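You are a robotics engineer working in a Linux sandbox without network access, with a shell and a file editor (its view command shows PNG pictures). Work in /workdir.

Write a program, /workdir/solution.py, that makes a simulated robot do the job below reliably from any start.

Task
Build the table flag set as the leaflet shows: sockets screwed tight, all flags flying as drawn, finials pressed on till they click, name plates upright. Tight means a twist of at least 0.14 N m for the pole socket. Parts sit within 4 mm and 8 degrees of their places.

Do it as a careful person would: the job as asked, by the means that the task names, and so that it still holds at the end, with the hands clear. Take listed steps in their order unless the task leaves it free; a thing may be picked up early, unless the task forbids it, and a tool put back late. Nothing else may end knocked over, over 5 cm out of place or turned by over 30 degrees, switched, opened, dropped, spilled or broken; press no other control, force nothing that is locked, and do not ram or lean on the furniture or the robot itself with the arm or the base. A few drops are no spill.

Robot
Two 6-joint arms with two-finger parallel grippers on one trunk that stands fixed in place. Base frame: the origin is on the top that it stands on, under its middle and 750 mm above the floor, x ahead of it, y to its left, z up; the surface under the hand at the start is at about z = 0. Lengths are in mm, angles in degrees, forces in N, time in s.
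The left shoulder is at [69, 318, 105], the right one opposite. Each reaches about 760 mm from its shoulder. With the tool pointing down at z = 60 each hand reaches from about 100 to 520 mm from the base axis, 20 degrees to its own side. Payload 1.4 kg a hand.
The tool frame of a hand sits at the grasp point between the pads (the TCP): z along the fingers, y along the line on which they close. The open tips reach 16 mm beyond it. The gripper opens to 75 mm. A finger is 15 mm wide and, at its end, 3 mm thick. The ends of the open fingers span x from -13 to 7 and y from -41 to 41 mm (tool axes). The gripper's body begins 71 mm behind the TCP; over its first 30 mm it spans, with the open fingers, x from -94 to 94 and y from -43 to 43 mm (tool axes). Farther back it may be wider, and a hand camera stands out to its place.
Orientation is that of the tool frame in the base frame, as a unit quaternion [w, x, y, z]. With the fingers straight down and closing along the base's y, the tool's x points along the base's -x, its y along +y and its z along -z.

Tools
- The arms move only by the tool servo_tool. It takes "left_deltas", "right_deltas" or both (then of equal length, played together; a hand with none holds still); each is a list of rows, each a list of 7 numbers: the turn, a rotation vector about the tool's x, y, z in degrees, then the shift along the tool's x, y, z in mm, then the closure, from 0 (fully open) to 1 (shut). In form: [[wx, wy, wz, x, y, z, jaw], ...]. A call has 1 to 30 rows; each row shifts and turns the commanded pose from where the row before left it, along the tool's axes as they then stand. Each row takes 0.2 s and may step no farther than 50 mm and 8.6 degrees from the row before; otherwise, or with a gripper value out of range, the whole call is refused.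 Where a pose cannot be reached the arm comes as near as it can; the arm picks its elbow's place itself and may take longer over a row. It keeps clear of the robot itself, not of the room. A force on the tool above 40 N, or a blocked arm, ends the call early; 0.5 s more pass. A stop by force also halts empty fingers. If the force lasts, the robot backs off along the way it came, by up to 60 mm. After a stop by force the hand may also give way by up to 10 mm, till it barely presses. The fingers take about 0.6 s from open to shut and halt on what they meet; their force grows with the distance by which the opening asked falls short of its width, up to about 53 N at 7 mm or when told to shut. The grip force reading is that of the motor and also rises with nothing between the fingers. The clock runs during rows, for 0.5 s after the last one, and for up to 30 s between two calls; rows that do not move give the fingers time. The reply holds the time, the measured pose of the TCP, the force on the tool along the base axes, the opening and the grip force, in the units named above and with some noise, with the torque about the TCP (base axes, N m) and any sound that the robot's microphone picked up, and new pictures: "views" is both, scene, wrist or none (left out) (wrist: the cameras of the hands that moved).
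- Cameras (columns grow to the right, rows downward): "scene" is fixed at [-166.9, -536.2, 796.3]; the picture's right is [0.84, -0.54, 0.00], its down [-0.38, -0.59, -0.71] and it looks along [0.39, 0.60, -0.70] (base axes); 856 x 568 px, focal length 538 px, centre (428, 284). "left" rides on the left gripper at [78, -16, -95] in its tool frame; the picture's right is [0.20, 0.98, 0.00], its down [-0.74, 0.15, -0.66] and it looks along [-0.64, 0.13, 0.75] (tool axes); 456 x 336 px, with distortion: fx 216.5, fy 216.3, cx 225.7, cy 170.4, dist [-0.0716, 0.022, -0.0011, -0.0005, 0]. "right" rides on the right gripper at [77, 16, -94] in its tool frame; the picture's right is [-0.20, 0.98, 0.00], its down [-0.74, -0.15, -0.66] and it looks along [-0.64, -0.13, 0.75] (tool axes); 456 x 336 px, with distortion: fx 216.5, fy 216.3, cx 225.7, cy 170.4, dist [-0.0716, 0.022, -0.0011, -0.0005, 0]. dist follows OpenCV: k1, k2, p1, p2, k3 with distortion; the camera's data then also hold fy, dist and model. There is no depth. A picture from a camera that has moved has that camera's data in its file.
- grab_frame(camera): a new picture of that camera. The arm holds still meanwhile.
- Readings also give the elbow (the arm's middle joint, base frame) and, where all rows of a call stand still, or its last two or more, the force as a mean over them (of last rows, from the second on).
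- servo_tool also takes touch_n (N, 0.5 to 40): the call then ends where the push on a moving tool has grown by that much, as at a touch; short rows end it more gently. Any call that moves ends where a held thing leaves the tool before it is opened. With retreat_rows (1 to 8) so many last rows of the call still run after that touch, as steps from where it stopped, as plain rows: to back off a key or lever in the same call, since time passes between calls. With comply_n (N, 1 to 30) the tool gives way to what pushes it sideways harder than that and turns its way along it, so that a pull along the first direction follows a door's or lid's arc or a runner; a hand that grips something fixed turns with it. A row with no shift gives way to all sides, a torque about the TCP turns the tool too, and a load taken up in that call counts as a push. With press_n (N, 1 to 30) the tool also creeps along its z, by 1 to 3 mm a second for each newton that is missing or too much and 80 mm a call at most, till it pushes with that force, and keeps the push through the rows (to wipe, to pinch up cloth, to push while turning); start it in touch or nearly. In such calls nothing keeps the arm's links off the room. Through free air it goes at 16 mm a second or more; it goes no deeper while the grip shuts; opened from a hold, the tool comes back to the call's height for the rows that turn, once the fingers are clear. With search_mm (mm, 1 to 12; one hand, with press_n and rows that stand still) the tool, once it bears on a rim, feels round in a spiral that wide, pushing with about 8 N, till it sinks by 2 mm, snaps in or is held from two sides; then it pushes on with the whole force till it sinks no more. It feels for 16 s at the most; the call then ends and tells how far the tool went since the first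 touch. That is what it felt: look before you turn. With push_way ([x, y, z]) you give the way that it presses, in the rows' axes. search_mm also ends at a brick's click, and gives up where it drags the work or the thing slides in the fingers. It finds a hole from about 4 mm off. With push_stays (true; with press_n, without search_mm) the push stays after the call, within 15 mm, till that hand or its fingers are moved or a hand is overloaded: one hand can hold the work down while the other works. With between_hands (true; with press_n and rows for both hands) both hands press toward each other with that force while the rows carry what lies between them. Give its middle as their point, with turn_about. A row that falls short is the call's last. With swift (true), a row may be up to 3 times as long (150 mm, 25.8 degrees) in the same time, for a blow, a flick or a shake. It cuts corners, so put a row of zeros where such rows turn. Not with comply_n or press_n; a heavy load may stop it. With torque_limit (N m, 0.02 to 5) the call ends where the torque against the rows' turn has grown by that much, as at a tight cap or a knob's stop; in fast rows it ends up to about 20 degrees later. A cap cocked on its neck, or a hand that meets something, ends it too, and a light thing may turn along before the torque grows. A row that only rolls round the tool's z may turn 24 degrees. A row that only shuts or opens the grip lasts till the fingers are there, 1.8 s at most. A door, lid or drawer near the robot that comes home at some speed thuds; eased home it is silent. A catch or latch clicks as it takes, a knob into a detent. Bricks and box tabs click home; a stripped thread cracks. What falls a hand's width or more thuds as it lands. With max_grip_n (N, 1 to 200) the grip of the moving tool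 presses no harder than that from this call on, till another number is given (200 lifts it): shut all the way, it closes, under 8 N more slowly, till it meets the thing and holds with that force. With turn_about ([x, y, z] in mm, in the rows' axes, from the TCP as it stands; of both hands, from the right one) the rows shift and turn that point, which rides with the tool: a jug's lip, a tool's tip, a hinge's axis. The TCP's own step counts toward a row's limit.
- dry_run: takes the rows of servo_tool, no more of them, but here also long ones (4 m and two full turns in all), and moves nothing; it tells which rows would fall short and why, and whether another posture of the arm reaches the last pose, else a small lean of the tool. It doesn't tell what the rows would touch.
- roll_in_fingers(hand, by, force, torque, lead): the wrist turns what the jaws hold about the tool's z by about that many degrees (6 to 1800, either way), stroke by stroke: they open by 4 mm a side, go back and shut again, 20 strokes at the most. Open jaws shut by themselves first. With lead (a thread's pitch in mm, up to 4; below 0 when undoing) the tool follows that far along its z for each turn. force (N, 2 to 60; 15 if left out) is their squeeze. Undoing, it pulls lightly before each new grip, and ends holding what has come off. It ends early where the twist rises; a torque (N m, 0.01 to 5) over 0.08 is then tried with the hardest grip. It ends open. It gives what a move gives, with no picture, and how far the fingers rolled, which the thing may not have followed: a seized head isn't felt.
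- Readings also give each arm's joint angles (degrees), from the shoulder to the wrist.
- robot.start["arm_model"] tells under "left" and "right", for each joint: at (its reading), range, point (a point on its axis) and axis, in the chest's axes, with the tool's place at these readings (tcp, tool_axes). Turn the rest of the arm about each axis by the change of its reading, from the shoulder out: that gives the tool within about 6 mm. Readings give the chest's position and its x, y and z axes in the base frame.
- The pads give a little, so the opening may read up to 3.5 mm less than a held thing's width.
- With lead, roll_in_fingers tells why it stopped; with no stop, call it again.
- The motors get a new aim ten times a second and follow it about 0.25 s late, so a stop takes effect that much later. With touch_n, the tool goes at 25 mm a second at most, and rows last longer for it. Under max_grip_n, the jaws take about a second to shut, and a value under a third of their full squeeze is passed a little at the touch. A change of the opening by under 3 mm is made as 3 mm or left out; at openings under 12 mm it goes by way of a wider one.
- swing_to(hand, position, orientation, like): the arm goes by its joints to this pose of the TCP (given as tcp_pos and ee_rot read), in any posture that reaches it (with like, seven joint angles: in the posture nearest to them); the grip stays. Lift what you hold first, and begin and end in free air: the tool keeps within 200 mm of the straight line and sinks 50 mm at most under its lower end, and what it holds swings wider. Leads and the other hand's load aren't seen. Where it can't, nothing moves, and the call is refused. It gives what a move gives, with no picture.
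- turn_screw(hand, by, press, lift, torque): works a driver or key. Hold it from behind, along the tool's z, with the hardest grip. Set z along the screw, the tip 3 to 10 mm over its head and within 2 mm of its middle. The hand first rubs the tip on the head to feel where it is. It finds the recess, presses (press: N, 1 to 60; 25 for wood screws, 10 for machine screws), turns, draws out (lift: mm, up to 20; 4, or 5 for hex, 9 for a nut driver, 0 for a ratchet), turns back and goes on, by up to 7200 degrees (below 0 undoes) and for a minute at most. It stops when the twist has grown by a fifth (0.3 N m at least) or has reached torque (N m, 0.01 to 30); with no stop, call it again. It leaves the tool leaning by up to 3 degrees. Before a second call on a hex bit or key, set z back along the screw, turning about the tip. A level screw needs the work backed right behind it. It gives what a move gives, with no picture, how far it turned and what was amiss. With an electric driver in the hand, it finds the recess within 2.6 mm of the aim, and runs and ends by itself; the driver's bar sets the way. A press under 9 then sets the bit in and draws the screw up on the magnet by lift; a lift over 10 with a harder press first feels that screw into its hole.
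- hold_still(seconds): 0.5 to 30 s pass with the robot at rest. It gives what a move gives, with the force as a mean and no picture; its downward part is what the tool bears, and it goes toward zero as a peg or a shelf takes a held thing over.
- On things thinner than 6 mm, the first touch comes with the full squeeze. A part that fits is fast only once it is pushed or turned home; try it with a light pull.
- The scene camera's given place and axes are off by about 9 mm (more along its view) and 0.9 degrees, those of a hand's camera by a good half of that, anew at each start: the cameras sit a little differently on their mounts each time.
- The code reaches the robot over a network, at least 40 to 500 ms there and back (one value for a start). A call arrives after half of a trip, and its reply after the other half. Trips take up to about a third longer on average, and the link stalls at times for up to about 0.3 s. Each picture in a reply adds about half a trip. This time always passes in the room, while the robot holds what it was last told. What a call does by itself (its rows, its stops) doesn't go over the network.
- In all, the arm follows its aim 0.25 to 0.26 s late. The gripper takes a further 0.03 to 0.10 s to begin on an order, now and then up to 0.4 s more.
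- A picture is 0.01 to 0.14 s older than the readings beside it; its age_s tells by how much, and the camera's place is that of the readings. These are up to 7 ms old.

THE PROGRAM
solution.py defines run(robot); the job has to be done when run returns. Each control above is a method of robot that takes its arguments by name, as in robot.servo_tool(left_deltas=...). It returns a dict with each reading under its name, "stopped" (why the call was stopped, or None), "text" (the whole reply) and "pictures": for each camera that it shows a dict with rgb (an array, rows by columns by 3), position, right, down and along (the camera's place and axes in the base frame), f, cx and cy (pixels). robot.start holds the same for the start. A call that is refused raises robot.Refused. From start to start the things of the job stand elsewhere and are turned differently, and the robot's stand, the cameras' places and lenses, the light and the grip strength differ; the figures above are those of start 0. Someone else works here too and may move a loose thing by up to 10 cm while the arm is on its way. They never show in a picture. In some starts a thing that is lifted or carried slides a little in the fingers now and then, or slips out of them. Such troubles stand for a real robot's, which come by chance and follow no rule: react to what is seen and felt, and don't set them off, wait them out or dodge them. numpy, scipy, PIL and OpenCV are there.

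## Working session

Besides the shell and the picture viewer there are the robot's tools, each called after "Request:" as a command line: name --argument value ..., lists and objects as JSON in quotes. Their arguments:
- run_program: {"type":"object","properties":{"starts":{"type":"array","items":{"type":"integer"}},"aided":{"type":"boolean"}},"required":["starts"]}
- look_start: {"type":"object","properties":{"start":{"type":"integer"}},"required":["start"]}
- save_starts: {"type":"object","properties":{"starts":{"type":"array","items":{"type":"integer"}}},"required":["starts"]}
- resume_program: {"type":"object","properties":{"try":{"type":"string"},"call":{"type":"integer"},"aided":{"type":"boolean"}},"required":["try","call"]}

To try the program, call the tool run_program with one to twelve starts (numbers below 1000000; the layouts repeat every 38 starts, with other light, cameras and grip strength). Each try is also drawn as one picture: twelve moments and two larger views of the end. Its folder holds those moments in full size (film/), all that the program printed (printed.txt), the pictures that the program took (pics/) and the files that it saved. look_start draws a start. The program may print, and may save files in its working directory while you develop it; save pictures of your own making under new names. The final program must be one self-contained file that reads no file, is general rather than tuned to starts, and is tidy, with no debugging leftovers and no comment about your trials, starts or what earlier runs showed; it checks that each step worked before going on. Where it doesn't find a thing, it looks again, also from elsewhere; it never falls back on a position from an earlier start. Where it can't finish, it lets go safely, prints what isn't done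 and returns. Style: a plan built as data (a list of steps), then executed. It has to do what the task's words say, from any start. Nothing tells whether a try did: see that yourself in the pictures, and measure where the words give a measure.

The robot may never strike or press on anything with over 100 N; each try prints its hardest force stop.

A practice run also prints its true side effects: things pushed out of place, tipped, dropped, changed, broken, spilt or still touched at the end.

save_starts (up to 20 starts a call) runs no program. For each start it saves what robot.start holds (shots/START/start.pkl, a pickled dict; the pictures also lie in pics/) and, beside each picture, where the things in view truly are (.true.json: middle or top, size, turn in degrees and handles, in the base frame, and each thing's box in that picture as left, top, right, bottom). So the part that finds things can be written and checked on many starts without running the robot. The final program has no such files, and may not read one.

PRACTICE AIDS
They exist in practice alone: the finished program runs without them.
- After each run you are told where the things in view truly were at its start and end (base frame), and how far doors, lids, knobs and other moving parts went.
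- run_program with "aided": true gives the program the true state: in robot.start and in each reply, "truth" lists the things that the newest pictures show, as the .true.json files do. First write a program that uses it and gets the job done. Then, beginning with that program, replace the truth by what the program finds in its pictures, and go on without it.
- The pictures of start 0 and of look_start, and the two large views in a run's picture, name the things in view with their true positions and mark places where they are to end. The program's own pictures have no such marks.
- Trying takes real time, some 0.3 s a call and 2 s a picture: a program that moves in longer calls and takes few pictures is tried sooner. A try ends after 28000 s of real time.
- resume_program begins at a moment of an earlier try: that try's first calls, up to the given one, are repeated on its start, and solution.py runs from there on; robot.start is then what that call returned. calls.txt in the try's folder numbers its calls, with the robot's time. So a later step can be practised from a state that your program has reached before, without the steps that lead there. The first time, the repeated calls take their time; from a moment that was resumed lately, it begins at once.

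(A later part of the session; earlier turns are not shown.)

```bash
cd /workdir && cut -c1-220 runs/028_start1/printed.txt | head -30; cat > vside.py <<'E'
from vv import *
import sys
run,kind,half,lo,hi=sys.argv[1],KINDS[sys.argv[2]],float(sys.argv[3]),int(sys.argv[4]),int(sys.argv[5]); ims=[]
for c in calls(run):
    if not lo<=c<=hi: continue
    v=vload(run,c); f=max([t for t in v.things if t.kind is kind],key=lambda t:t.pose[2,3])
    pole=min([t for t in v.things if t.kind is POLE],key=lambda t:length(t.at(0,0,158)-f.middle()))
    ims.append(shot(v,f.pose[:3,3],half,330,[],f'{c}'))
cv2.imwrite('v/a.png',mont(ims[:6],3))
E
python vside.py 028_start1 finial 28 572 700
```

```text
resumed (np.float64(0.0), '/workdir/runs/027_start1/ck_0557.pkl') 16 fly_flag
## test_finial [0]
    finial scores 0.94, 2.6 mm from where it was, lean 88
    move: left cost 4.7 grasp at [-8.16  0.   19.02] tilt 45 goal [152.98  51.16 186.71] lean 0
    confirmed 0.69 0.98 [ 0.09  0.21 -0.64 -0.44  0.13 -0.46]
      line up [ 1.01 -0.36  3.93] [-0.06  0.36  0.16 -0.14 -0.2  -0.07]
      line up [-0.55 -0.42  0.39] [-0.07  0.32  0.28 -0.34 -0.26  0.14]
    pick miss [ 0.21 -0.47  1.92 -0.5   0.09  0.19]
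    in hand: width 15.5 support 0.91 n 50 [-0.4   0.01  0.91  0.85  0.28  0.03] [0.23 0.2  0.95 0.86 0.9  0.97]
    move: left cost 7.7 grasp at [-8.67 -0.07 17.99] tilt 45 goal [290.   120.     2.37] lean 15
    in hand: width 15.5 support 0.88 n 50 [-0.15 -0.11 -0.21  0.22 -0.45  0.06] [0.22 0.2  0.96 0.84 0.9  0.96]
      line up [-1.27 -0.54  3.31] [ 0.1   0.61 -0.18 -0.13 -0.03  0.24]
      line up [ 0.12 -0.89  0.68] [ 0.17  0.54 -0.04 -0.26 -0.06  0.22]
    set down miss [ 1.25 -0.85  1.78 -0.13 -0.14  0.06]
    finial scores 0.74, 2.2 mm from where it was, lean 1
    move: right cost 1.7 grasp at [ 1.74  6.49 20.82] tilt 30 goal [152.98  51.16 186.71] lean 0
    confirmed 0.69 0.96 [0.   0.21 0.12 0.4  0.29 0.55]
      line up [-1.09  0.1  -0.62] [-0.09 -0.06  0.03 -0.1  -0.02 -0.15]
      line up [-0.58 -1.28 -0.06] [-0.09 -0.06  0.05 -0.3  -0.03 -0.26]
      line up [-0.95 -0.24  1.02] [-0.13  0.03 -0.01 -0.32 -0.05 -0.35]
    pick miss [-0.89 -1.82 -2.04 -0.53 -0.02  0.05]
the finial has slid in the fingers (0.34)
    in hand: width 15.8 support 0.90 n 55 [ 1.68 -0.19 -3.85  0.6  -0.41 -0.12] [0.95 0.21 0.49 0.57 2.53 0.98]
    move: right cost 0.2 grasp at [ 2.78  9.35 20.05] tilt 29 goal [152.98  51.16 186.71] lean 0
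      line up [-1.49  0.36 -1.45] [-0.23 -0.07 -0.09  0.05 -0.19 -0.31]
      line up [-0.12 -0.32 -0.36] [-0.2  -0.04 -0.17  0.07 -0.12 -0.28]
    in hand: width 15.8 support 0.92 n 54 [ 0.14 -0.11 -0.53  0.03 -0.46 -0.09] [0.74 0.19 0.37 0.51 1.74 0.98]
    side view 0.73 n 129 [-5.07  0.71 -6.15] way [-0.77  0.57  0.29]
    in hand: width 15.8 support 0.91 n 107 [-1.18  0.29  0.92  0.27  1.15  0.14] [0.35 0.14 0.22 0.49 1.11 0.97]
    pole seen 0.68 0.68 [-1.04  1.84  1.87] [ 0.43 -0.38 -0.  ]
```

View /workdir/v/a.png

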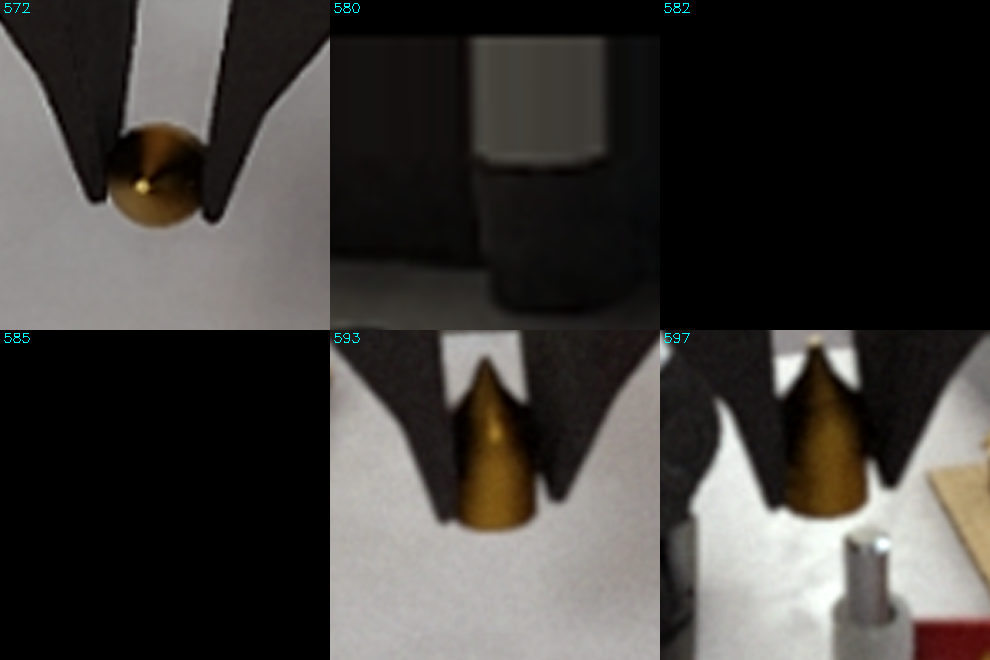

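```bash
cd /workdir && cut -c1-220 runs/028_start1/printed.txt | sed -n 31,42p; cat src/e_calibration.py | sed -n 1,50p; cat > vside.py <<'E'
from vv import *
import sys
run,kind,half,lo,hi=sys.argv[1],KINDS[sys.argv[2]],float(sys.argv[3]),int(sys.argv[4]),int(sys.argv[5]); ims=[]
for c in calls(run):
    if not lo<=c<=hi: continue
    v=vload(run,c); f=max([t for t in v.things if t.kind is kind],key=lambda t:t.pose[2,3])
    pole=min([t for t in v.things if t.kind is POLE],key=lambda t:length(t.at(0,0,158)-f.middle()))
    ims.append(shot(v,f.pose[:3,3],half,330,[f,pole],f'{c}'))
cv2.imwrite('v/a.png',mont(ims[:6],3))
E
python vside.py 028_start1 finial 36 597 620
```

```text
      line up [0.24 0.83 2.06] [-0.2  -0.5   0.68 -0.61 -0.11 -0.26]
      line up [-0.95 -0.17 -0.09] [-0.26 -0.36  0.47 -0.48 -0.1  -0.25]
      line up [-0.31 -1.78 -0.84] [-0.23 -0.21  0.24 -0.43 -0.09 -0.28]
      line up [-0.64 -0.73 -0.18] [-0.22 -0.07  0.04 -0.31 -0.01 -0.27]
above [ -0.49  -0.84 160.82]
reached [ -0.5   -1.57 152.23]
q [ 72.5    3.11  82.78  65.27 -12.5  -21.7 ]
== ck 605 clock 1627 cpu 5 next 99 peck
3 off [0.02 0.74 0.7  1.5  0.24 0.02]
[ -1.96  -1.82 151.85] part [149.32  53.48 193.27] lag [-0.27  0.76  0.61  1.5   0.03 -0.28] F [0.0, 0.9, 3.2] T [0.01, 0.0, 0.01] w 15.2 []
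6 off [0.03 1.48 1.41 3.   0.47 0.03]
[ -3.29  -1.86 152.46] part [148.    53.7  193.88] lag [-0.25  1.45  1.38  2.89  0.26 -0.17] F [-0.1, -2.3, 4.3] T [0.07, -0.04, 0.04] w 15.2 []


# ---------------------------------------------------------------- calibration

class Build:
    """How one arm and its camera truly stand, given what its motors read.

    The values are joint zero errors, bending under weight, gear play, and small errors of the arm's foot and hand."""
    USUAL = np.array([0] * 6 + [0, 0.04, 0.1, 0.2, 0.85, 0.05] + [0.14, 0.02, 0.02, 0.05, 0.06, 0.05] + [0, 0, -2, 0, -0.9, 0] + [0, 0, -1.1, 0, 0, 0])
    SPREAD = np.array([1, 1, 1, 3, 2, 2] + [0.01, 0.04, 0.08, 0.15, 0.4, 0.3] + [0.04] * 6
                      + [2, 3, 2, 0.4, 0.4, 0.01] + [0.5, 0.1, 0.5, 0.25, 0.25, 0.25])

    def __init__(self, side, mount, values=USUAL):
        self.side, self.mount, self.values = side, mount, values
        self.zero, self.bending, self.play, foot, hand = np.split(values, 5)
        self.root = shift(60, 300 * side) @ twist(foot)
        self.tool = TOOL @ shift(*hand[:3])
        self.camera = shift(z=TIP) @ twist(np.r_[0, 0, 0, hand[3:]]) @ shift(z=-TIP) @ mount

    def true_joints(self, read, way, weight=None):
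        return read + self.zero + self.bending * (weight_torques(read) if weight is None else weight) - self.play * way

    def read_joints(self, true, way):
        return true - self.zero - self.bending * weight_torques(true - self.zero) + self.play * way


def table_image(view, low, scale, height=8.0):
    """The homography from pixels of a plan of the table (scale pixels a mm, from the corner low) to the view's pixels."""
    to_camera = inverse(view.camera) @ shift(low[0], low[1], height)
    lens = np.array([[FOCAL, 0, CENTRE[0]], [0, FOCAL, CENTRE[1]], [0, 0, 1]])
    return lens @ to_camera[:3, [0, 1, 3]] @ np.diag([1 / scale, 1 / scale, 1])


def find_features(view):
    """Rays and codes of features, found in the picture itself and in the picture laid flat on the table."""
    sift = cv2.SIFT_create(900, contrastThreshold=0.012, enable_precise_upscale=True)
    grey, usable = cv2.cvtColor(view.rgb, cv2.COLOR_RGB2GRAY), view.open_area(5).astype(np.uint8)
    grey = cv2.convertScaleAbs(grey, alpha=150 / np.median(grey[usable > 0]))
    ahead = view.camera[:2, 3] + 150 * view.camera[:2, Z]
    warp, size = table_image(view, ahead - 330, 0.7), (460, 460)
    plan, plan_usable = (cv2.warpPerspective(a, warp, size, flags=cv2.INTER_LINEAR | cv2.WARP_INVERSE_MAP) for a in (grey, usable))
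    plan_usable[(np.dstack([*np.meshgrid(np.arange(460), np.arange(460)), np.ones(size)]) @ warp[2]) < 50] = 0
    rays, codes = [np.zeros((0, 2))], [np.zeros((0, 128), np.float32)]
    for image, mask, back in ((grey, usable, np.eye(3)), (plan, cv2.erode(plan_usable, np.ones((7, 7), np.uint8)), warp)):
        points, found = sift.detectAndCompute(image, mask)
        if points:
            rays.append(to_rays(cv2.perspectiveTransform(np.array([[p.pt for p in points]]), back)[0])[:, :2])
            codes.append(np.sqrt(found / found.sum(1, keepdims=True)))
    return np.concatenate(rays), np.concatenate(codes)
```

View /workdir/v/a.png

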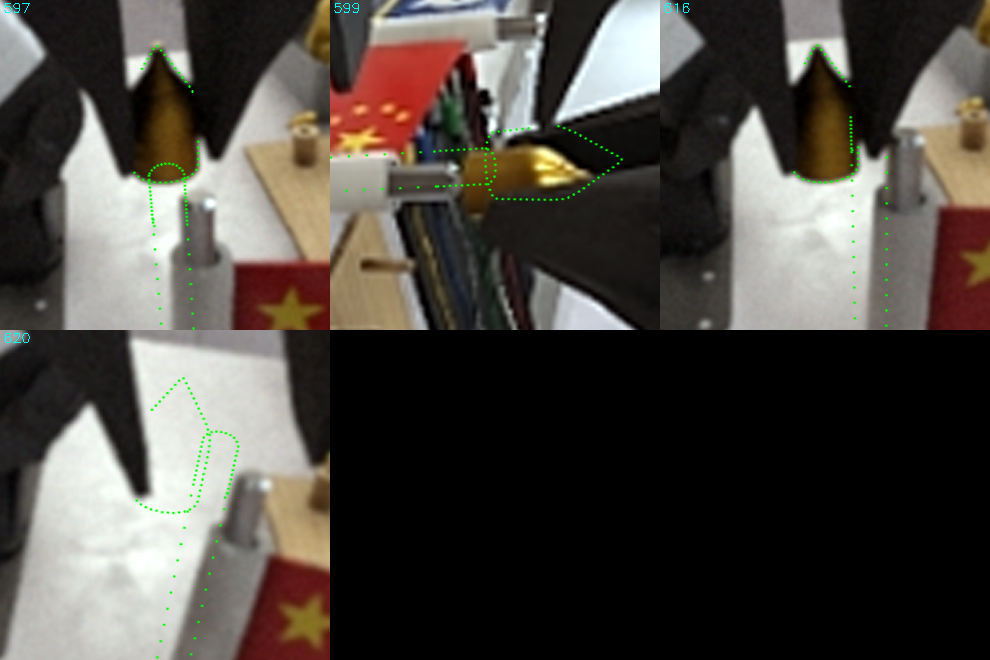

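```bash
cd /workdir
python - <<'E'
p='src/d_vision.py'; s=open(p).read()
s+='''

def best_shift(solids, T, views, reach):
    """The pose moved, by up to reach and without turning, to where the outline of the solids lies best on the views' edges."""
    steps = np.arange(-reach, reach + 0.1, reach / 20)
    moves = np.column_stack(grid(steps, steps, steps))
    worth = -0.06 * (length(moves) / reach) ** 2
    for view in views:
        bare = copy.copy(view)
        bare.covers = []
        outline = trace(solids, T, bare, ())
        if len(outline.points) > 8:
            middle = carry(T, outline.points).mean(0)
            slides = view.pixels(middle + moves) - view.pixels([middle])
            span = int(min(np.abs(slides).max(), 40)) + 1
            pixels = outline.pixels[:, None] + np.column_stack(grid(*[np.arange(-span, span + 1)] * 2))[:, ::-1]
            across, along = (length(sample(view.rgb, pixels + way[:, None]).astype(np.float32) - sample(view.rgb, pixels - way[:, None]))
                             for way in (0.8 * outline.normals, outline.normals[:, ::-1] * (0.8, -0.8)))
            slope = np.maximum(across - along, 0)
            votes = (slope / (slope + 0.08 * (length(sample(view.rgb, pixels).astype(np.float32)) + 60)) - 0.2) * sample(view.open, pixels) / 255
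            scores = cv2.dilate(np.float32(votes.mean(0).reshape(2 * span + 1, -1)), np.ones((1 + 2 * (len(views) > 1),) * 2, np.uint8))
            worth += sample(cv2.GaussianBlur(scores, (0, 0), 0.6), (slides + span).reshape(len(steps), -1, 2)).ravel()
    return shift(*moves[worth.argmax()]) @ T
'''
open(p,'w').write(s)
p='src/h_parts.py'; s=open(p).read()
s=s.replace('''POLE = Kind("pole", [lathe([(0, 3.85), (145, 3.85)], "steel"), lathe([(145, 3.85), (157, 3.85), (158, 3.1)], "steel"),
                     lathe([(78.6, 6.4), (82.8, 6.4)], "steel")])''','''POLE = Kind("pole", [lathe([(0, 3.85), (157, 3.85), (158, 3.1)], "steel"), lathe([(78.6, 6.4), (82.8, 6.4)], "steel")])
POLE_END = lathe([(-13, 3.85), (-1, 3.85), (0, 3.1)], "steel")
BARE_TOP = Kind("pole top", [POLE_END, lathe([(-50, 3.85), (-13, 3.85)], "steel"), lathe([(-158, 3.85), (-50, 3.85)])], rims=[rim(0.05, 3.2)])
CLAD_TOP = Kind("pole top", [POLE_END, lathe([(-38, 7.3), (-15, 7.3)], "sleeve"), lathe([(-75, 7.3), (-38, 7.3)])], rims=[rim(0.05, 3.2)])''')
open(p,'w').write(s)
E
python build.py; cat > t26.py <<'E'
from vv import *
import time
def case(run,own,sides,kind,top):
    o=vload(run,own); part=o.held; o.width=o.width; hand=gripper_pieces(o.tool,o.width); foot=part.pose[:3,3]
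    solids=[Solid(carry(T, solid.corners), solid.colour) for solid, T in hand[1:3]+hand[5:7] + part.pieces()]
    views=[o.moved(np.eye(4),.05)]; ims=[]
    for c in sides:
        v=vload(run,c); t=time.time(); T=best_shift(solids,np.eye(4),[v],12)
        fit=fit_outline(solids,T,[v],(3,3,3,.05,.05,.05),reaches=(3,2),pivot=foot); print(run,c,'hand',T[:3,3],fit.pose[:3,3],round(fit.support,2),round(time.time()-t,2))
        v=v.moved(inverse(fit.pose),.4); v.covers=v.covers+hand; v.open=np.uint8(255)*v.open_area(2); views.append(v)
    pole=min([t for t in o.things if t.kind is POLE],key=lambda t:length(t.at(0,0,158)-foot)); start=shift(*pole.at(0,0,158))
    t=time.time(); T=best_shift(kind.drawn,start,[v.without([part]) for v in views],12)
    fit=fit_outline(kind.drawn,T,views,(2,2,2,1,1,.1),part.pieces(),(3,2,2)); print('   top',T[:3,3]-start[:3,3],fit.pose[:3,3]-foot,round(fit.support,2),fit.count,fit.spread[:3],round(time.time()-t,2))
    return [shot(v,foot,32,200,[part,Thing(kind,fit.pose)],f'{run[:3]} {own}') for v in views]
ims=[]
for a in [('028_start1',597,[599],CLAD_TOP),('027_start1',576,[578],CLAD_TOP),('027_start1',600,[602],CLAD_TOP),('027_start1',627,[629],CLAD_TOP)]: ims+=case(*a,0)
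for run in ('025_start1','026_start1'):
    cs=calls(run); vs={c:vload(run,c) for c in cs}
    for a,b in zip(cs,cs[1:]):
        if vs[a].held is not None and vs[b].side!=vs[a].side and vs[a].held.pose[2,3]>185: ims+=case(run,a,[b],BARE_TOP,0)
cv2.imwrite('v/a.png',mont(ims,6))
E
python t26.py
```

```text
028_start1 599 hand [-1.2 -1.8 -7.2] [-3.13 -0.86 -7.45] 0.64 0.04
   top [ 5.4 -4.2 -4.8] [ 5.82 -3.47 -6.7 ] 0.83 200 [0.11 0.35 0.24] 0.1
027_start1 578 hand [-1.8 -1.2 -0. ] [-1.4  -1.85 -0.35] 0.52 0.07
   top [ 6.  -2.4 -3. ] [ 7.46 -2.22 -5.87] 0.82 110 [0.32 0.95 0.57] 0.1
027_start1 602 hand [-1.8  0.6  0.6] [-1.72 -0.19  0.86] 0.52 0.06
   top [ 5.4 -3.6 -4.8] [ 6.2  -1.9  -7.99] 0.78 75 [0.44 1.23 0.68] 0.08
027_start1 629 hand [-1.2 -0.6  0.6] [-1.55 -1.49  0.98] 0.55 0.07
   top [ 4.2 -4.8 -7.2] [  4.77  -2.09 -10.31] 0.8 108 [0.43 1.07 0.69] 0.09
025_start1 437 hand [-0.6  0.6 -1.2] [-0.46  0.2  -0.72] 0.31 0.05
   top [ 0.   0.6 -4.8] [ 1.16  1.86 -6.  ] 0.94 206 [0.35 0.11 0.18] 0.12
025_start1 467 hand [-0.   0.6  2.4] [0.63 0.5  2.53] 0.46 0.1
   top [-0.6 -1.2 -7.8] [  0.14  -0.44 -11.95] 0.94 94 [0.79 1.3  0.84] 0.07
026_start1 528 hand [-0.6 -1.2 -0. ] [-1.02 -1.5   0.41] 0.58 0.06
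   top [-0.6  2.4 -4.8] [-0.01  2.55 -3.14] 0.92 57 [0.56 1.45 1.11] 0.07
```

View /workdir/v/a.png

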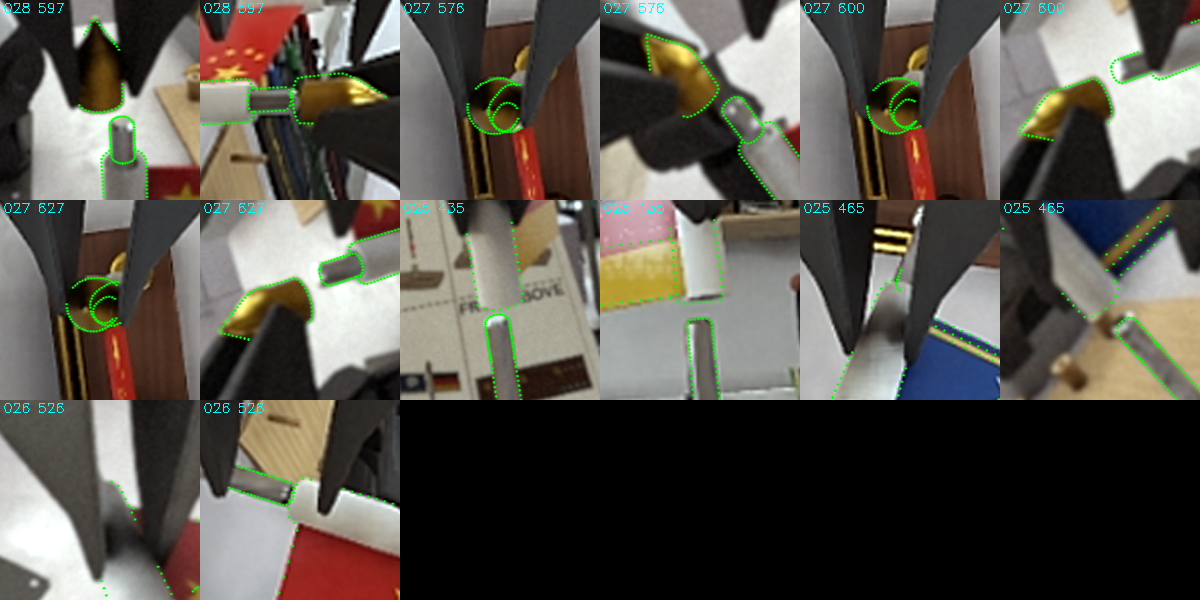

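```bash
cd /workdir && python - <<'E'
p='src/l_handling.py'; s=open(p).read()
s=s.replace('''            fit = fit_outline(solids, np.eye(4), [view], (3, 3, 3, 0.05, 0.05, 0.05), reaches=(8, 5, 3, 2), pivot=foot)
''','''            fit = fit_outline(solids, best_shift(solids, np.eye(4), [view], 10), [view], (3, 3, 3, 0.05, 0.05, 0.05), reaches=(4, 3, 2), pivot=foot)
''').replace("for solid, T in hand + part.pieces()]","for solid, T in hand + [(solid, part.pose) for solid in part.kind.drawn]]")
open(p,'w').write(s)
p='src/h_parts.py'; s=open(p).read()
s=s.replace("((0, 0), (90, 0), (-90, 0)))","((0, 0), (90, 0), (-90, 0)), [rim(-0.05, 7.2)])")
open(p,'w').write(s)
p='src/m_fitting.py'; s=open(p).read()
old=s[s.index("def sight(cell"):s.index("def likeliest_spot")]
new='''def sight_base(cell, views, point):
    """Sets the base, with all that is on it, to where the views show it near a point."""
    base = cell.base
    seen = fit_thing(BASE, shift(*base.pose[:2, 3]) @ turn(Z, heading(base.pose)), views, cell.others(base),
                     (3, 3, 0.8, 0.15, 0.15, 0.6), (6, 4, 3, 2), carry(inverse(base.pose), [point])[0])
    print(f"    base seen {seen.score:.2f} {seen.support:.2f}", carry(seen.pose @ inverse(base.pose), [point])[0] - point, offset(seen.pose, base.pose)[3:])
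    if seen.support < 0.35:
        raise Trouble("the base has moved")
    if seen.support > 0:
        move_base(cell, seen.pose)


def sight_top(top, views, part):
    """Sets the top of a pole to where the views show it under a held part; tells whether they fix its place."""
    start = best_shift(top.kind.drawn, top.pose, [view.without([part]) for view in views], 12)
    fit = fit_outline(top.kind.drawn, start, views, (2, 2, 2, 1, 1, 0.1), part.pieces(), (3, 2, 2))
    print(f"    top seen {fit.support:.2f} n {fit.count}", fit.pose[:3, 3] - top.pose[:3, 3], fit.spread[:3], "from foot", fit.pose[:3, 3] - part.pose[:3, 3])
    if fit.support > 0.5:
        top.pose = pose(top.pose[:3, :3], fit.pose[:3, 3])
    return fit.support > 0.5 and fit.spread[:2].max() < 0.7


'''
s=s.replace(old,new); open(p,'w').write(s)
s=open('x2.py').read()
old=s[s.index("    at=inverse(pole.pose)"):s.index("    print('q'")]
new="""    top=Thing(CLAD_TOP,seat(cell,STUDS[k],POLE_TOP)@shift(4,0,-2.7)); at=turn(Z,heading(inverse(top.pose)@move.goal))
    tool=lambda h: top.pose@shift(z=h)@at@arm.grasp
    cell.go(arm,arm.postures(tool(17))); arm.line_up(tool(7),-UP,.6,1,inverse(arm.grasp)[:3,3])
    views=[check_grip(arm)]; views+=side_views(cell,arm,views[0]); fit_grasp(arm,views); arm.taken=arm.grasp
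    print(sight_top(top,views,finial))
    arm.line_up(tool(3),-UP,.5,4,inverse(arm.grasp)[:3,3]); print('above',(inverse(top.pose)@finial.pose)[:3,3])
    arm.glide(shift(z=-10)@arm.tool,3); print('reached',(inverse(top.pose)@finial.pose)[:3,3]); pole=top
"""
s=s.replace(old,new).replace("skip=[finial,pole]","skip=[finial]"); open('x2.py','w').write(s)
E
python build.py dev.py x2.py
```

```text
(no output)
```

Request:
resume_program --try "027_start1" --call 557 --aided true

```text
start 1: the program ran to its end; ended at 1628 s after 46 calls; force stops 0; side effects: none; picture: runs/029_start1/film.png
truly, at the start (base frame, mm): flag set base middle [275.0, 12.0, 17.0], turned -11.0 degrees; flag pole middle [288.0, 365.0, 87.0], turned -90.0 degrees; chinese table flag middle [410.0, -263.0, 12.0], turned -45.0 degrees; flag pole middle [348.0, 365.0, 87.0], turned -90.0 degrees; office flag middle [252.0, -185.0, 9.0], turned -121.0 degrees; flag pole middle [408.0, 365.0, 87.0], turned -90.0 degrees; german table flag middle [348.0, -252.0, 37.0], turned -90.0 degrees; china name plate middle [348.0, -385.0, 25.0], turned 0.0 degrees; germany name plate middle [348.0, -350.0, 25.0], turned 0.0 degrees; pole socket middle [362.0, 282.0, 20.0], turned 97.0 degrees; finial middle [307.0, 431.0, 8.0], turned -62.0 degrees; pole socket middle [457.0, 192.0, 16.0], turned -7.0 degrees; finial middle [385.0, 207.0, 16.0], turned -125.0 degrees; pole socket middle [447.0, 260.0, 22.0], turned 57.0 degrees; finial middle [232.0, 227.0, 8.0], turned 34.0 degrees; pole board middle [348.0, 295.0, 18.0], turned -90.0 degrees
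truly, at the end (base frame, mm): flag set base middle [274.0, 11.0, 17.0], turned -10.0 degrees; flag pole middle [147.0, 54.0, 115.0], turned -164.0 degrees; chinese table flag middle [190.0, 48.0, 146.0], turned -8.0 degrees; flag pole middle [251.0, 34.0, 115.0], turned 76.0 degrees; office flag middle [293.0, 26.0, 146.0], turned -10.0 degrees; flag pole middle [354.0, 14.0, 115.0], turned 97.0 degrees; german table flag middle [396.0, 7.0, 146.0], turned -10.0 degrees; china name plate middle [348.0, -385.0, 25.0], turned 0.0 degrees; germany name plate middle [348.0, -350.0, 25.0], turned 0.0 degrees; pole socket middle [248.0, 34.0, 41.0], turned 92.0 degrees; finial middle [307.0, 431.0, 8.0], turned -62.0 degrees; pole socket middle [351.0, 15.0, 41.0], turned 48.0 degrees; finial middle [151.0, 55.0, 199.0], turned 140.0 degrees; pole socket middle [145.0, 53.0, 41.0], turned 28.0 degrees; pole board middle [348.0, 295.0, 18.0], turned -90.0 degrees; yellow t-shirt middle [484.0, 554.0, 50.0], its own corners (two of the hem, then the upper outer ends) [[526.0, 649.0, 6.0], [508.0, 620.0, 6.0], [445.0, 651.0, 34.0], [458.0, 649.0, 8.0]], the middle of its top edge [462.0, 496.0, 84.0], 12% lying open
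[-1.98  2.63 -8.12] part [158.01  50.7  186.61] lag [-0.1   0.45  0.37  0.29  1.17 -0.01] F [0.1, 0.4, 0.6] T [0.02, 0.03, 0.02] w 14.9 []
6 off [-0.02  0.89  1.34  2.07  4.88  0.  ]
[-1.65  4.12 -6.89] part [158.62  52.1  187.84] lag [0.01 0.72 1.47 1.27 4.78 0.4 ] F [-1.3, -0.7, 4.6] T [-0.01, -0.05, 0.08] w 14.9 []
9 off [-0.02  1.33  1.99  2.99  7.36  0.01]
[-1.43  4.98 -5.49] part [159.    52.91 189.23] lag [0.17 1.13 2.09 2.39 7.57 0.51] F [0.9, -0.6, 7.0] T [-0.07, -0.05, -0.04] w 14.9 []
12 off [-0.03  1.76  2.64  3.85  9.9   0.03]
[-1.07  6.57 -4.21] part [159.67  54.4  190.5 ] lag [ 0.09  1.65  2.7   3.13 10.08  0.43] F [-0.1, -0.7, 11.1] T [-0.05, -0.11, 0.0] w 14.9 []
15 off [-0.04  2.18  3.27  4.62 12.47  0.05]
[-0.36  7.7  -3.4 ] part [160.58  55.38 191.31] lag [-0.05  2.01  3.29  4.1  12.59  0.16] F [-0.1, -0.8, 15.5] T [-0.03, -0.1, -0.02] w 14.9 []
18 off [-0.05  2.6   3.91  5.36 15.06  0.09]
[ 0.57  9.37 -3.14] part [161.82  56.83 191.57] lag [-0.14  2.46  3.82  4.8  15.16 -0.11] F [0.1, -1.8, 17.5] T [-0.1, -0.13, -0.02] w 14.9 []
21 off [-0.05  3.01  4.53  6.02 17.68  0.17]
[ 1.2  11.08 -4.88] part [162.77  58.38 189.82] lag [-0.4   2.98  4.26  5.8  17.17  0.07] F [0.6, 1.3, 20.3] T [-0.11, -0.12, 0.0] w 14.9 ['heard: snap']
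24 off [-0.06  3.43  5.16  6.76 20.13  0.22]
[ 2.   11.32 -3.14] part [163.6   58.46 191.56] lag [-0.13  3.25  5.24  6.39 20.16  0.31] F [1.3, 1.6, 22.2] T [-0.18, -0.29, -0.02] w 14.9 []
    in hand: width 14.9 support 0.83 n 42 [-0.07  0.04 -0.   -0.18  0.27  0.02] [0.2  0.22 0.96 0.92 0.94 0.97]
[-0.86  5.48 -8.7 ] part [159.66  53.27 186.02] lag [ 0.29 -0.01  0.53  2.26  0.58  0.51] F [0.8, -1.4, -0.4] T [-0.21, 0.01, -0.02] w 14.9 []
[('flag pole', [146.0, 54.0, 115.0], -164.0, 1), ('flag pole', [251.0, 34.0, 115.0], 76.0, 2), ('flag pole', [354.0, 14.0, 115.0], 97.0, 2), ('finial', [307.0, 431.0, 8.0], -62.0, 106), ('finial', [148.0, 54.0, 199.0], 140.0, 2), ('finial', [233.0, 227.0, 8.0], 37.0, 86)]
[('flag pole', [147.0, 54.0, 115.0], -164.0, 2), ('flag pole', [251.0, 34.0, 115.0], 76.0, 2), ('flag pole', [354.0, 14.0, 115.0], 97.0, 2), ('finial', [307.0, 431.0, 8.0], -62.0, 106), ('finial', [151.0, 55.0, 199.0], 140.0, 2)]
== ck 603 clock 1627 cpu 3 next 17 test_finial
[('flag set base', [274.0, 11.0, 17.0], -10.0, 0), ('chinese table flag', [190.0, 48.0, 146.0], -8.0, 4), ('office flag', [293.0, 26.0, 146.0], -10.0, 4), ('german table flag', [396.0, 7.0, 146.0], -10.0, 4)]
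end clock 1627.4 cpu 3 calls 603
```

```bash
cd /workdir && cut -c1-220 runs/029_start1/printed.txt | sed -n 8,32p; python - <<'E'
import pickle
L=pickle.load(open('runs/029_start1/log.pkl','rb'))['calls']
for n,k,r in L:
    if 'snap' in r['text']: print({a:b for a,b in r.items() if not a.startswith(('left','right','truth','text'))}); print(r['text'][-200:])
E
python vside.py 029_start1 finial 36 574 620
```

```text
      line up [1.67 0.09 1.63] [-0.11  0.39  0.16 -0.2  -0.34  0.11]
    pick miss [-1.38  0.28 -0.75 -0.08  0.04  0.16]
    in hand: width 15.5 support 0.90 n 47 [-0.7  -0.12  0.33  0.14 -1.49  0.09] [0.24 0.2  0.98 0.87 0.92 0.98]
    move: left cost 2.0 grasp at [-7.69 -0.12 19.48] tilt 47 goal [152.98  51.16 186.71] lean 0
      line up [-0.51  0.52  1.14] [ 0.15 -0.15  0.24 -0.49  0.06  0.29]
    in hand: width 15.5 support 0.77 n 44 [-0.48 -0.12 -0.57  0.13  3.2   0.08] [0.26 0.22 0.99 0.88 0.94 0.98]
    side view 0.72 n 156 [-0.79 -4.16  0.24] way [ 0.23 -0.91  0.35]
    side view 0.68 n 107 [-5.79 -2.9   0.46] way [-0.77 -0.6   0.21]
    in hand: width 15.5 support 0.85 n 143 [-0.04  0.04 -0.11  0.29 -0.23 -0.08] [0.12 0.17 0.28 0.7  0.65 0.97]
    top seen 0.73 n 209 [ 2.53 -2.64  0.73] [0.32 0.46 0.34] from foot [ 1.98 -2.66 -6.85]
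True
      line up [-0.15 -0.41  2.51] [ 0.4  -0.18  0.32 -0.6   0.51  0.48]
      line up [ 0.47 -0.65  2.19] [ 0.29 -0.17  0.46 -0.63  0.46  0.37]
      line up [ 0.37  0.19 -1.65] [ 0.16 -0.18  0.39 -0.58  0.27  0.28]
      line up [-0.03 -0.86 -0.67] [ 0.07 -0.18  0.35 -0.46  0.12  0.11]
above [ 0.13 -0.84  2.33]
reached [ 0.09 -1.05 -1.44]
q [-99.32 -23.39 121.    70.19 -40.89 112.  ]
== ck 585 clock 1583 cpu 2 next 99 peck
3 off [-0.01  0.45  0.68  1.09  2.47 -0.01]
[-1.98  2.63 -8.12] part [158.01  50.7  186.61] lag [-0.1   0.45  0.37  0.29  1.17 -0.01] F [0.1, 0.4, 0.6] T [0.02, 0.03, 0.02] w 14.9 []
6 off [-0.02  0.89  1.34  2.07  4.88  0.  ]
[-1.65  4.12 -6.89] part [158.62  52.1  187.84] lag [0.01 0.72 1.47 1.27 4.78 0.4 ] F [-1.3, -0.7, 4.6] T [-0.01, -0.05, 0.08] w 14.9 []
9 off [-0.02  1.33  1.99  2.99  7.36  0.01]
[-1.43  4.98 -5.49] part [159.    52.91 189.23] lag [0.17 1.13 2.09 2.39 7.57 0.51] F [0.9, -0.6, 7.0] T [-0.07, -0.05, -0.04] w 14.9 []
{'stopped': None, 'clock': 1601.5, 'chest position': [-0.2, 0.0, 104.8], 'chest axes': [[1.0, 0.0, 0.0001], [0.0, 1.0, 0.0], [-0.0001, 0.0, 1.0]], 'heard': 'snap'}
23.9, -251.1, 342.0]
left joints allow a turn about the tool's z of: [0.0, -250.0]
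chest position: [-0.2, 0.0, 104.8]
chest axes: [[1.0, 0.0, 0.0001], [0.0, 1.0, 0.0], [-0.0001, 0.0, 1.0]]
heard: snap
```

View /workdir/v/a.png

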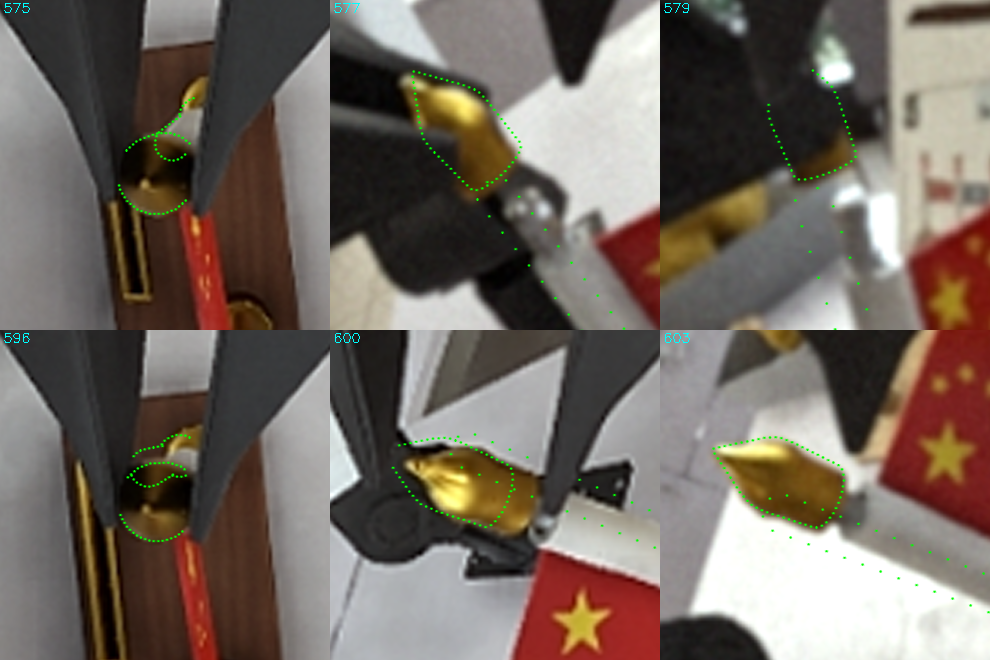

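```bash
cd /workdir && cat > t27.py <<'E'
from ck import *
for run,ck in (('029_start1',585),('028_start1',605)):
    cell=ckpt(run,ck); arm=[a for a in cell.arms if a.held][0]; L=pickle.load(open(f'runs/{run}/log.pkl','rb'))['calls']; n0=557
    print(arm.name,arm.build.bending,weight_torques(arm.read))
    for i,(n,k,r) in enumerate([l for l in L if l[0]!='dry_run']):
        if ck-2<=n0+i+1<=ck+12:
            arm.aim_known=False; arm.take_readings(r); print(n0+i+1,arm.held.pose[:3,3],arm.read,r[arm.name+'_wrist_force'],r.get('heard'))
E
python t27.py
```

```text
left [0.   0.02 0.21 0.1  0.47 0.06] [0.   2.04 5.29 0.29 0.33 0.  ]
583 [159.93  48.24 195.72] [-98.92 -22.62 119.18  72.31 -40.3  112.2 ] [-1.9, -2.6, 1.7] None
584 [159.53  47.22 196.67] [-99.01 -22.64 119.09  72.12 -40.4  112.39] [-1.1, -2.1, 1.8] None
585 [159.41  47.2  192.29] [-99.32 -23.39 121.    70.19 -40.89 112.  ] [0.4, -0.6, 2.1] None
586 [159.61  47.5  192.2 ] [-99.29 -23.38 121.    70.28 -40.9  112.  ] [-0.7, -1.3, 3.2] None
587 [157.89  50.68 186.48] [-99.2  -23.38 121.3   71.09 -39.6  112.  ] [0.1, 0.4, 0.6] None
588 [158.03  52.78 185.52] [-99.23 -23.21 121.17  71.89 -39.5  111.6 ] [-1.3, -0.7, 4.6] None
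589 [158.05  54.12 185.3 ] [-99.42 -23.01 121.07  72.49 -39.71 111.1 ] [0.9, -0.6, 7.0] None
590 [158.42  56.11 185.04] [-99.53 -22.9  121.    73.2  -39.88 110.7 ] [-0.1, -0.7, 11.1] None
591 [159.02  57.6  184.37] [-99.52 -22.73 120.99  73.72 -40.   110.6 ] [-0.1, -0.8, 15.5] None
592 [159.93  59.52 183.24] [-99.43 -22.6  121.08  74.28 -40.1  110.8 ] [0.1, -1.8, 17.5] None
593 [160.59  61.52 180.35] [-99.08 -22.57 121.34  74.5  -39.59 110.9 ] [0.6, 1.3, 20.3] snap
594 [161.09  62.43 179.94] [-99.01 -22.39 121.26  74.87 -39.61 110.81] [1.3, 1.6, 22.2] None
595 [159.86  53.42 186.  ] [-99.21 -22.36 120.72  72.58 -40.18 110.31] [-0.5, -1.1, -0.2] None
596 [159.55  53.42 185.97] [-99.3  -22.38 120.73  72.61 -40.19 110.3 ] [0.8, -1.4, -0.4] None
597 [160.75  58.82 184.62] [-99.24 -22.38 120.71  74.29 -40.18 110.31] [-0.4, 0.2, 0.7] None
right [0.   0.07 0.12 0.15 0.69 0.04] [0.   5.89 5.45 0.66 0.08 0.  ]
603 [151.48  53.07 201.61] [ 72.43   4.    79.79  67.69 -12.32 -21.6 ] [1.6, 3.8, 2.6] None
604 [151.14  54.1  202.26] [ 72.46   4.    79.72  67.52 -12.48 -21.7 ] [1.7, 5.1, 3.4] None
605 [150.81  53.45 193.65] [ 72.5    3.11  82.78  65.27 -12.5  -21.7 ] [0.9, 2.5, 1.9] None
606 [150.72  53.46 193.74] [ 72.51   3.1   82.77  65.27 -12.5  -21.7 ] [0.9, 2.1, 1.3] None
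607 [149.29  53.4  193.17] [ 72.79   3.08  82.87  65.28 -12.3  -21.4 ] [0.0, 0.9, 3.2] None
608 [147.86  53.18 192.58] [ 73.08   3.11  82.9   65.39 -12.09 -21.2 ] [-0.1, -2.3, 4.3] None
609 [146.55  53.14 191.94] [ 73.32   3.11  83.    65.39 -11.91 -20.9 ] [-0.2, -0.2, 8.1] None
610 [145.7   53.44 191.33] [ 73.62   3.11  83.11  65.3  -11.61 -20.9 ] [0.8, 2.0, 12.7] None
611 [145.15  52.15 190.61] [ 73.91   3.12  83.12  65.61 -11.1  -20.9 ] [0.8, 0.0, 14.6] None
612 [144.01  52.53 189.84] [ 74.29   3.09  83.32  65.43 -10.7  -20.8 ] [-0.4, -0.4, 16.2] None
613 [142.78  51.15 187.39] [ 74.54   3.22  83.53  65.71 -10.52 -20.99] [0.0, 1.3, 19.8] None
614 [142.32  50.48 183.76] [ 74.94   3.52  83.81  65.79  -9.87 -21.11] [-0.4, 1.1, 23.4] None
615 [141.55  53.19 185.08] [ 75.07   3.83  83.25  65.72  -9.98 -20.8 ] [-0.9, -1.4, -1.4] None
616 [141.53  53.12 185.09] [ 75.11   3.8   83.29  65.7   -9.9  -20.8 ] [0.6, 1.9, 1.5] None
617 [137.16  54.09 184.92] [ 75.62   3.81  83.3   65.69 -10.21 -20.5 ] [0.1, 0.8, 1.5] thud
```

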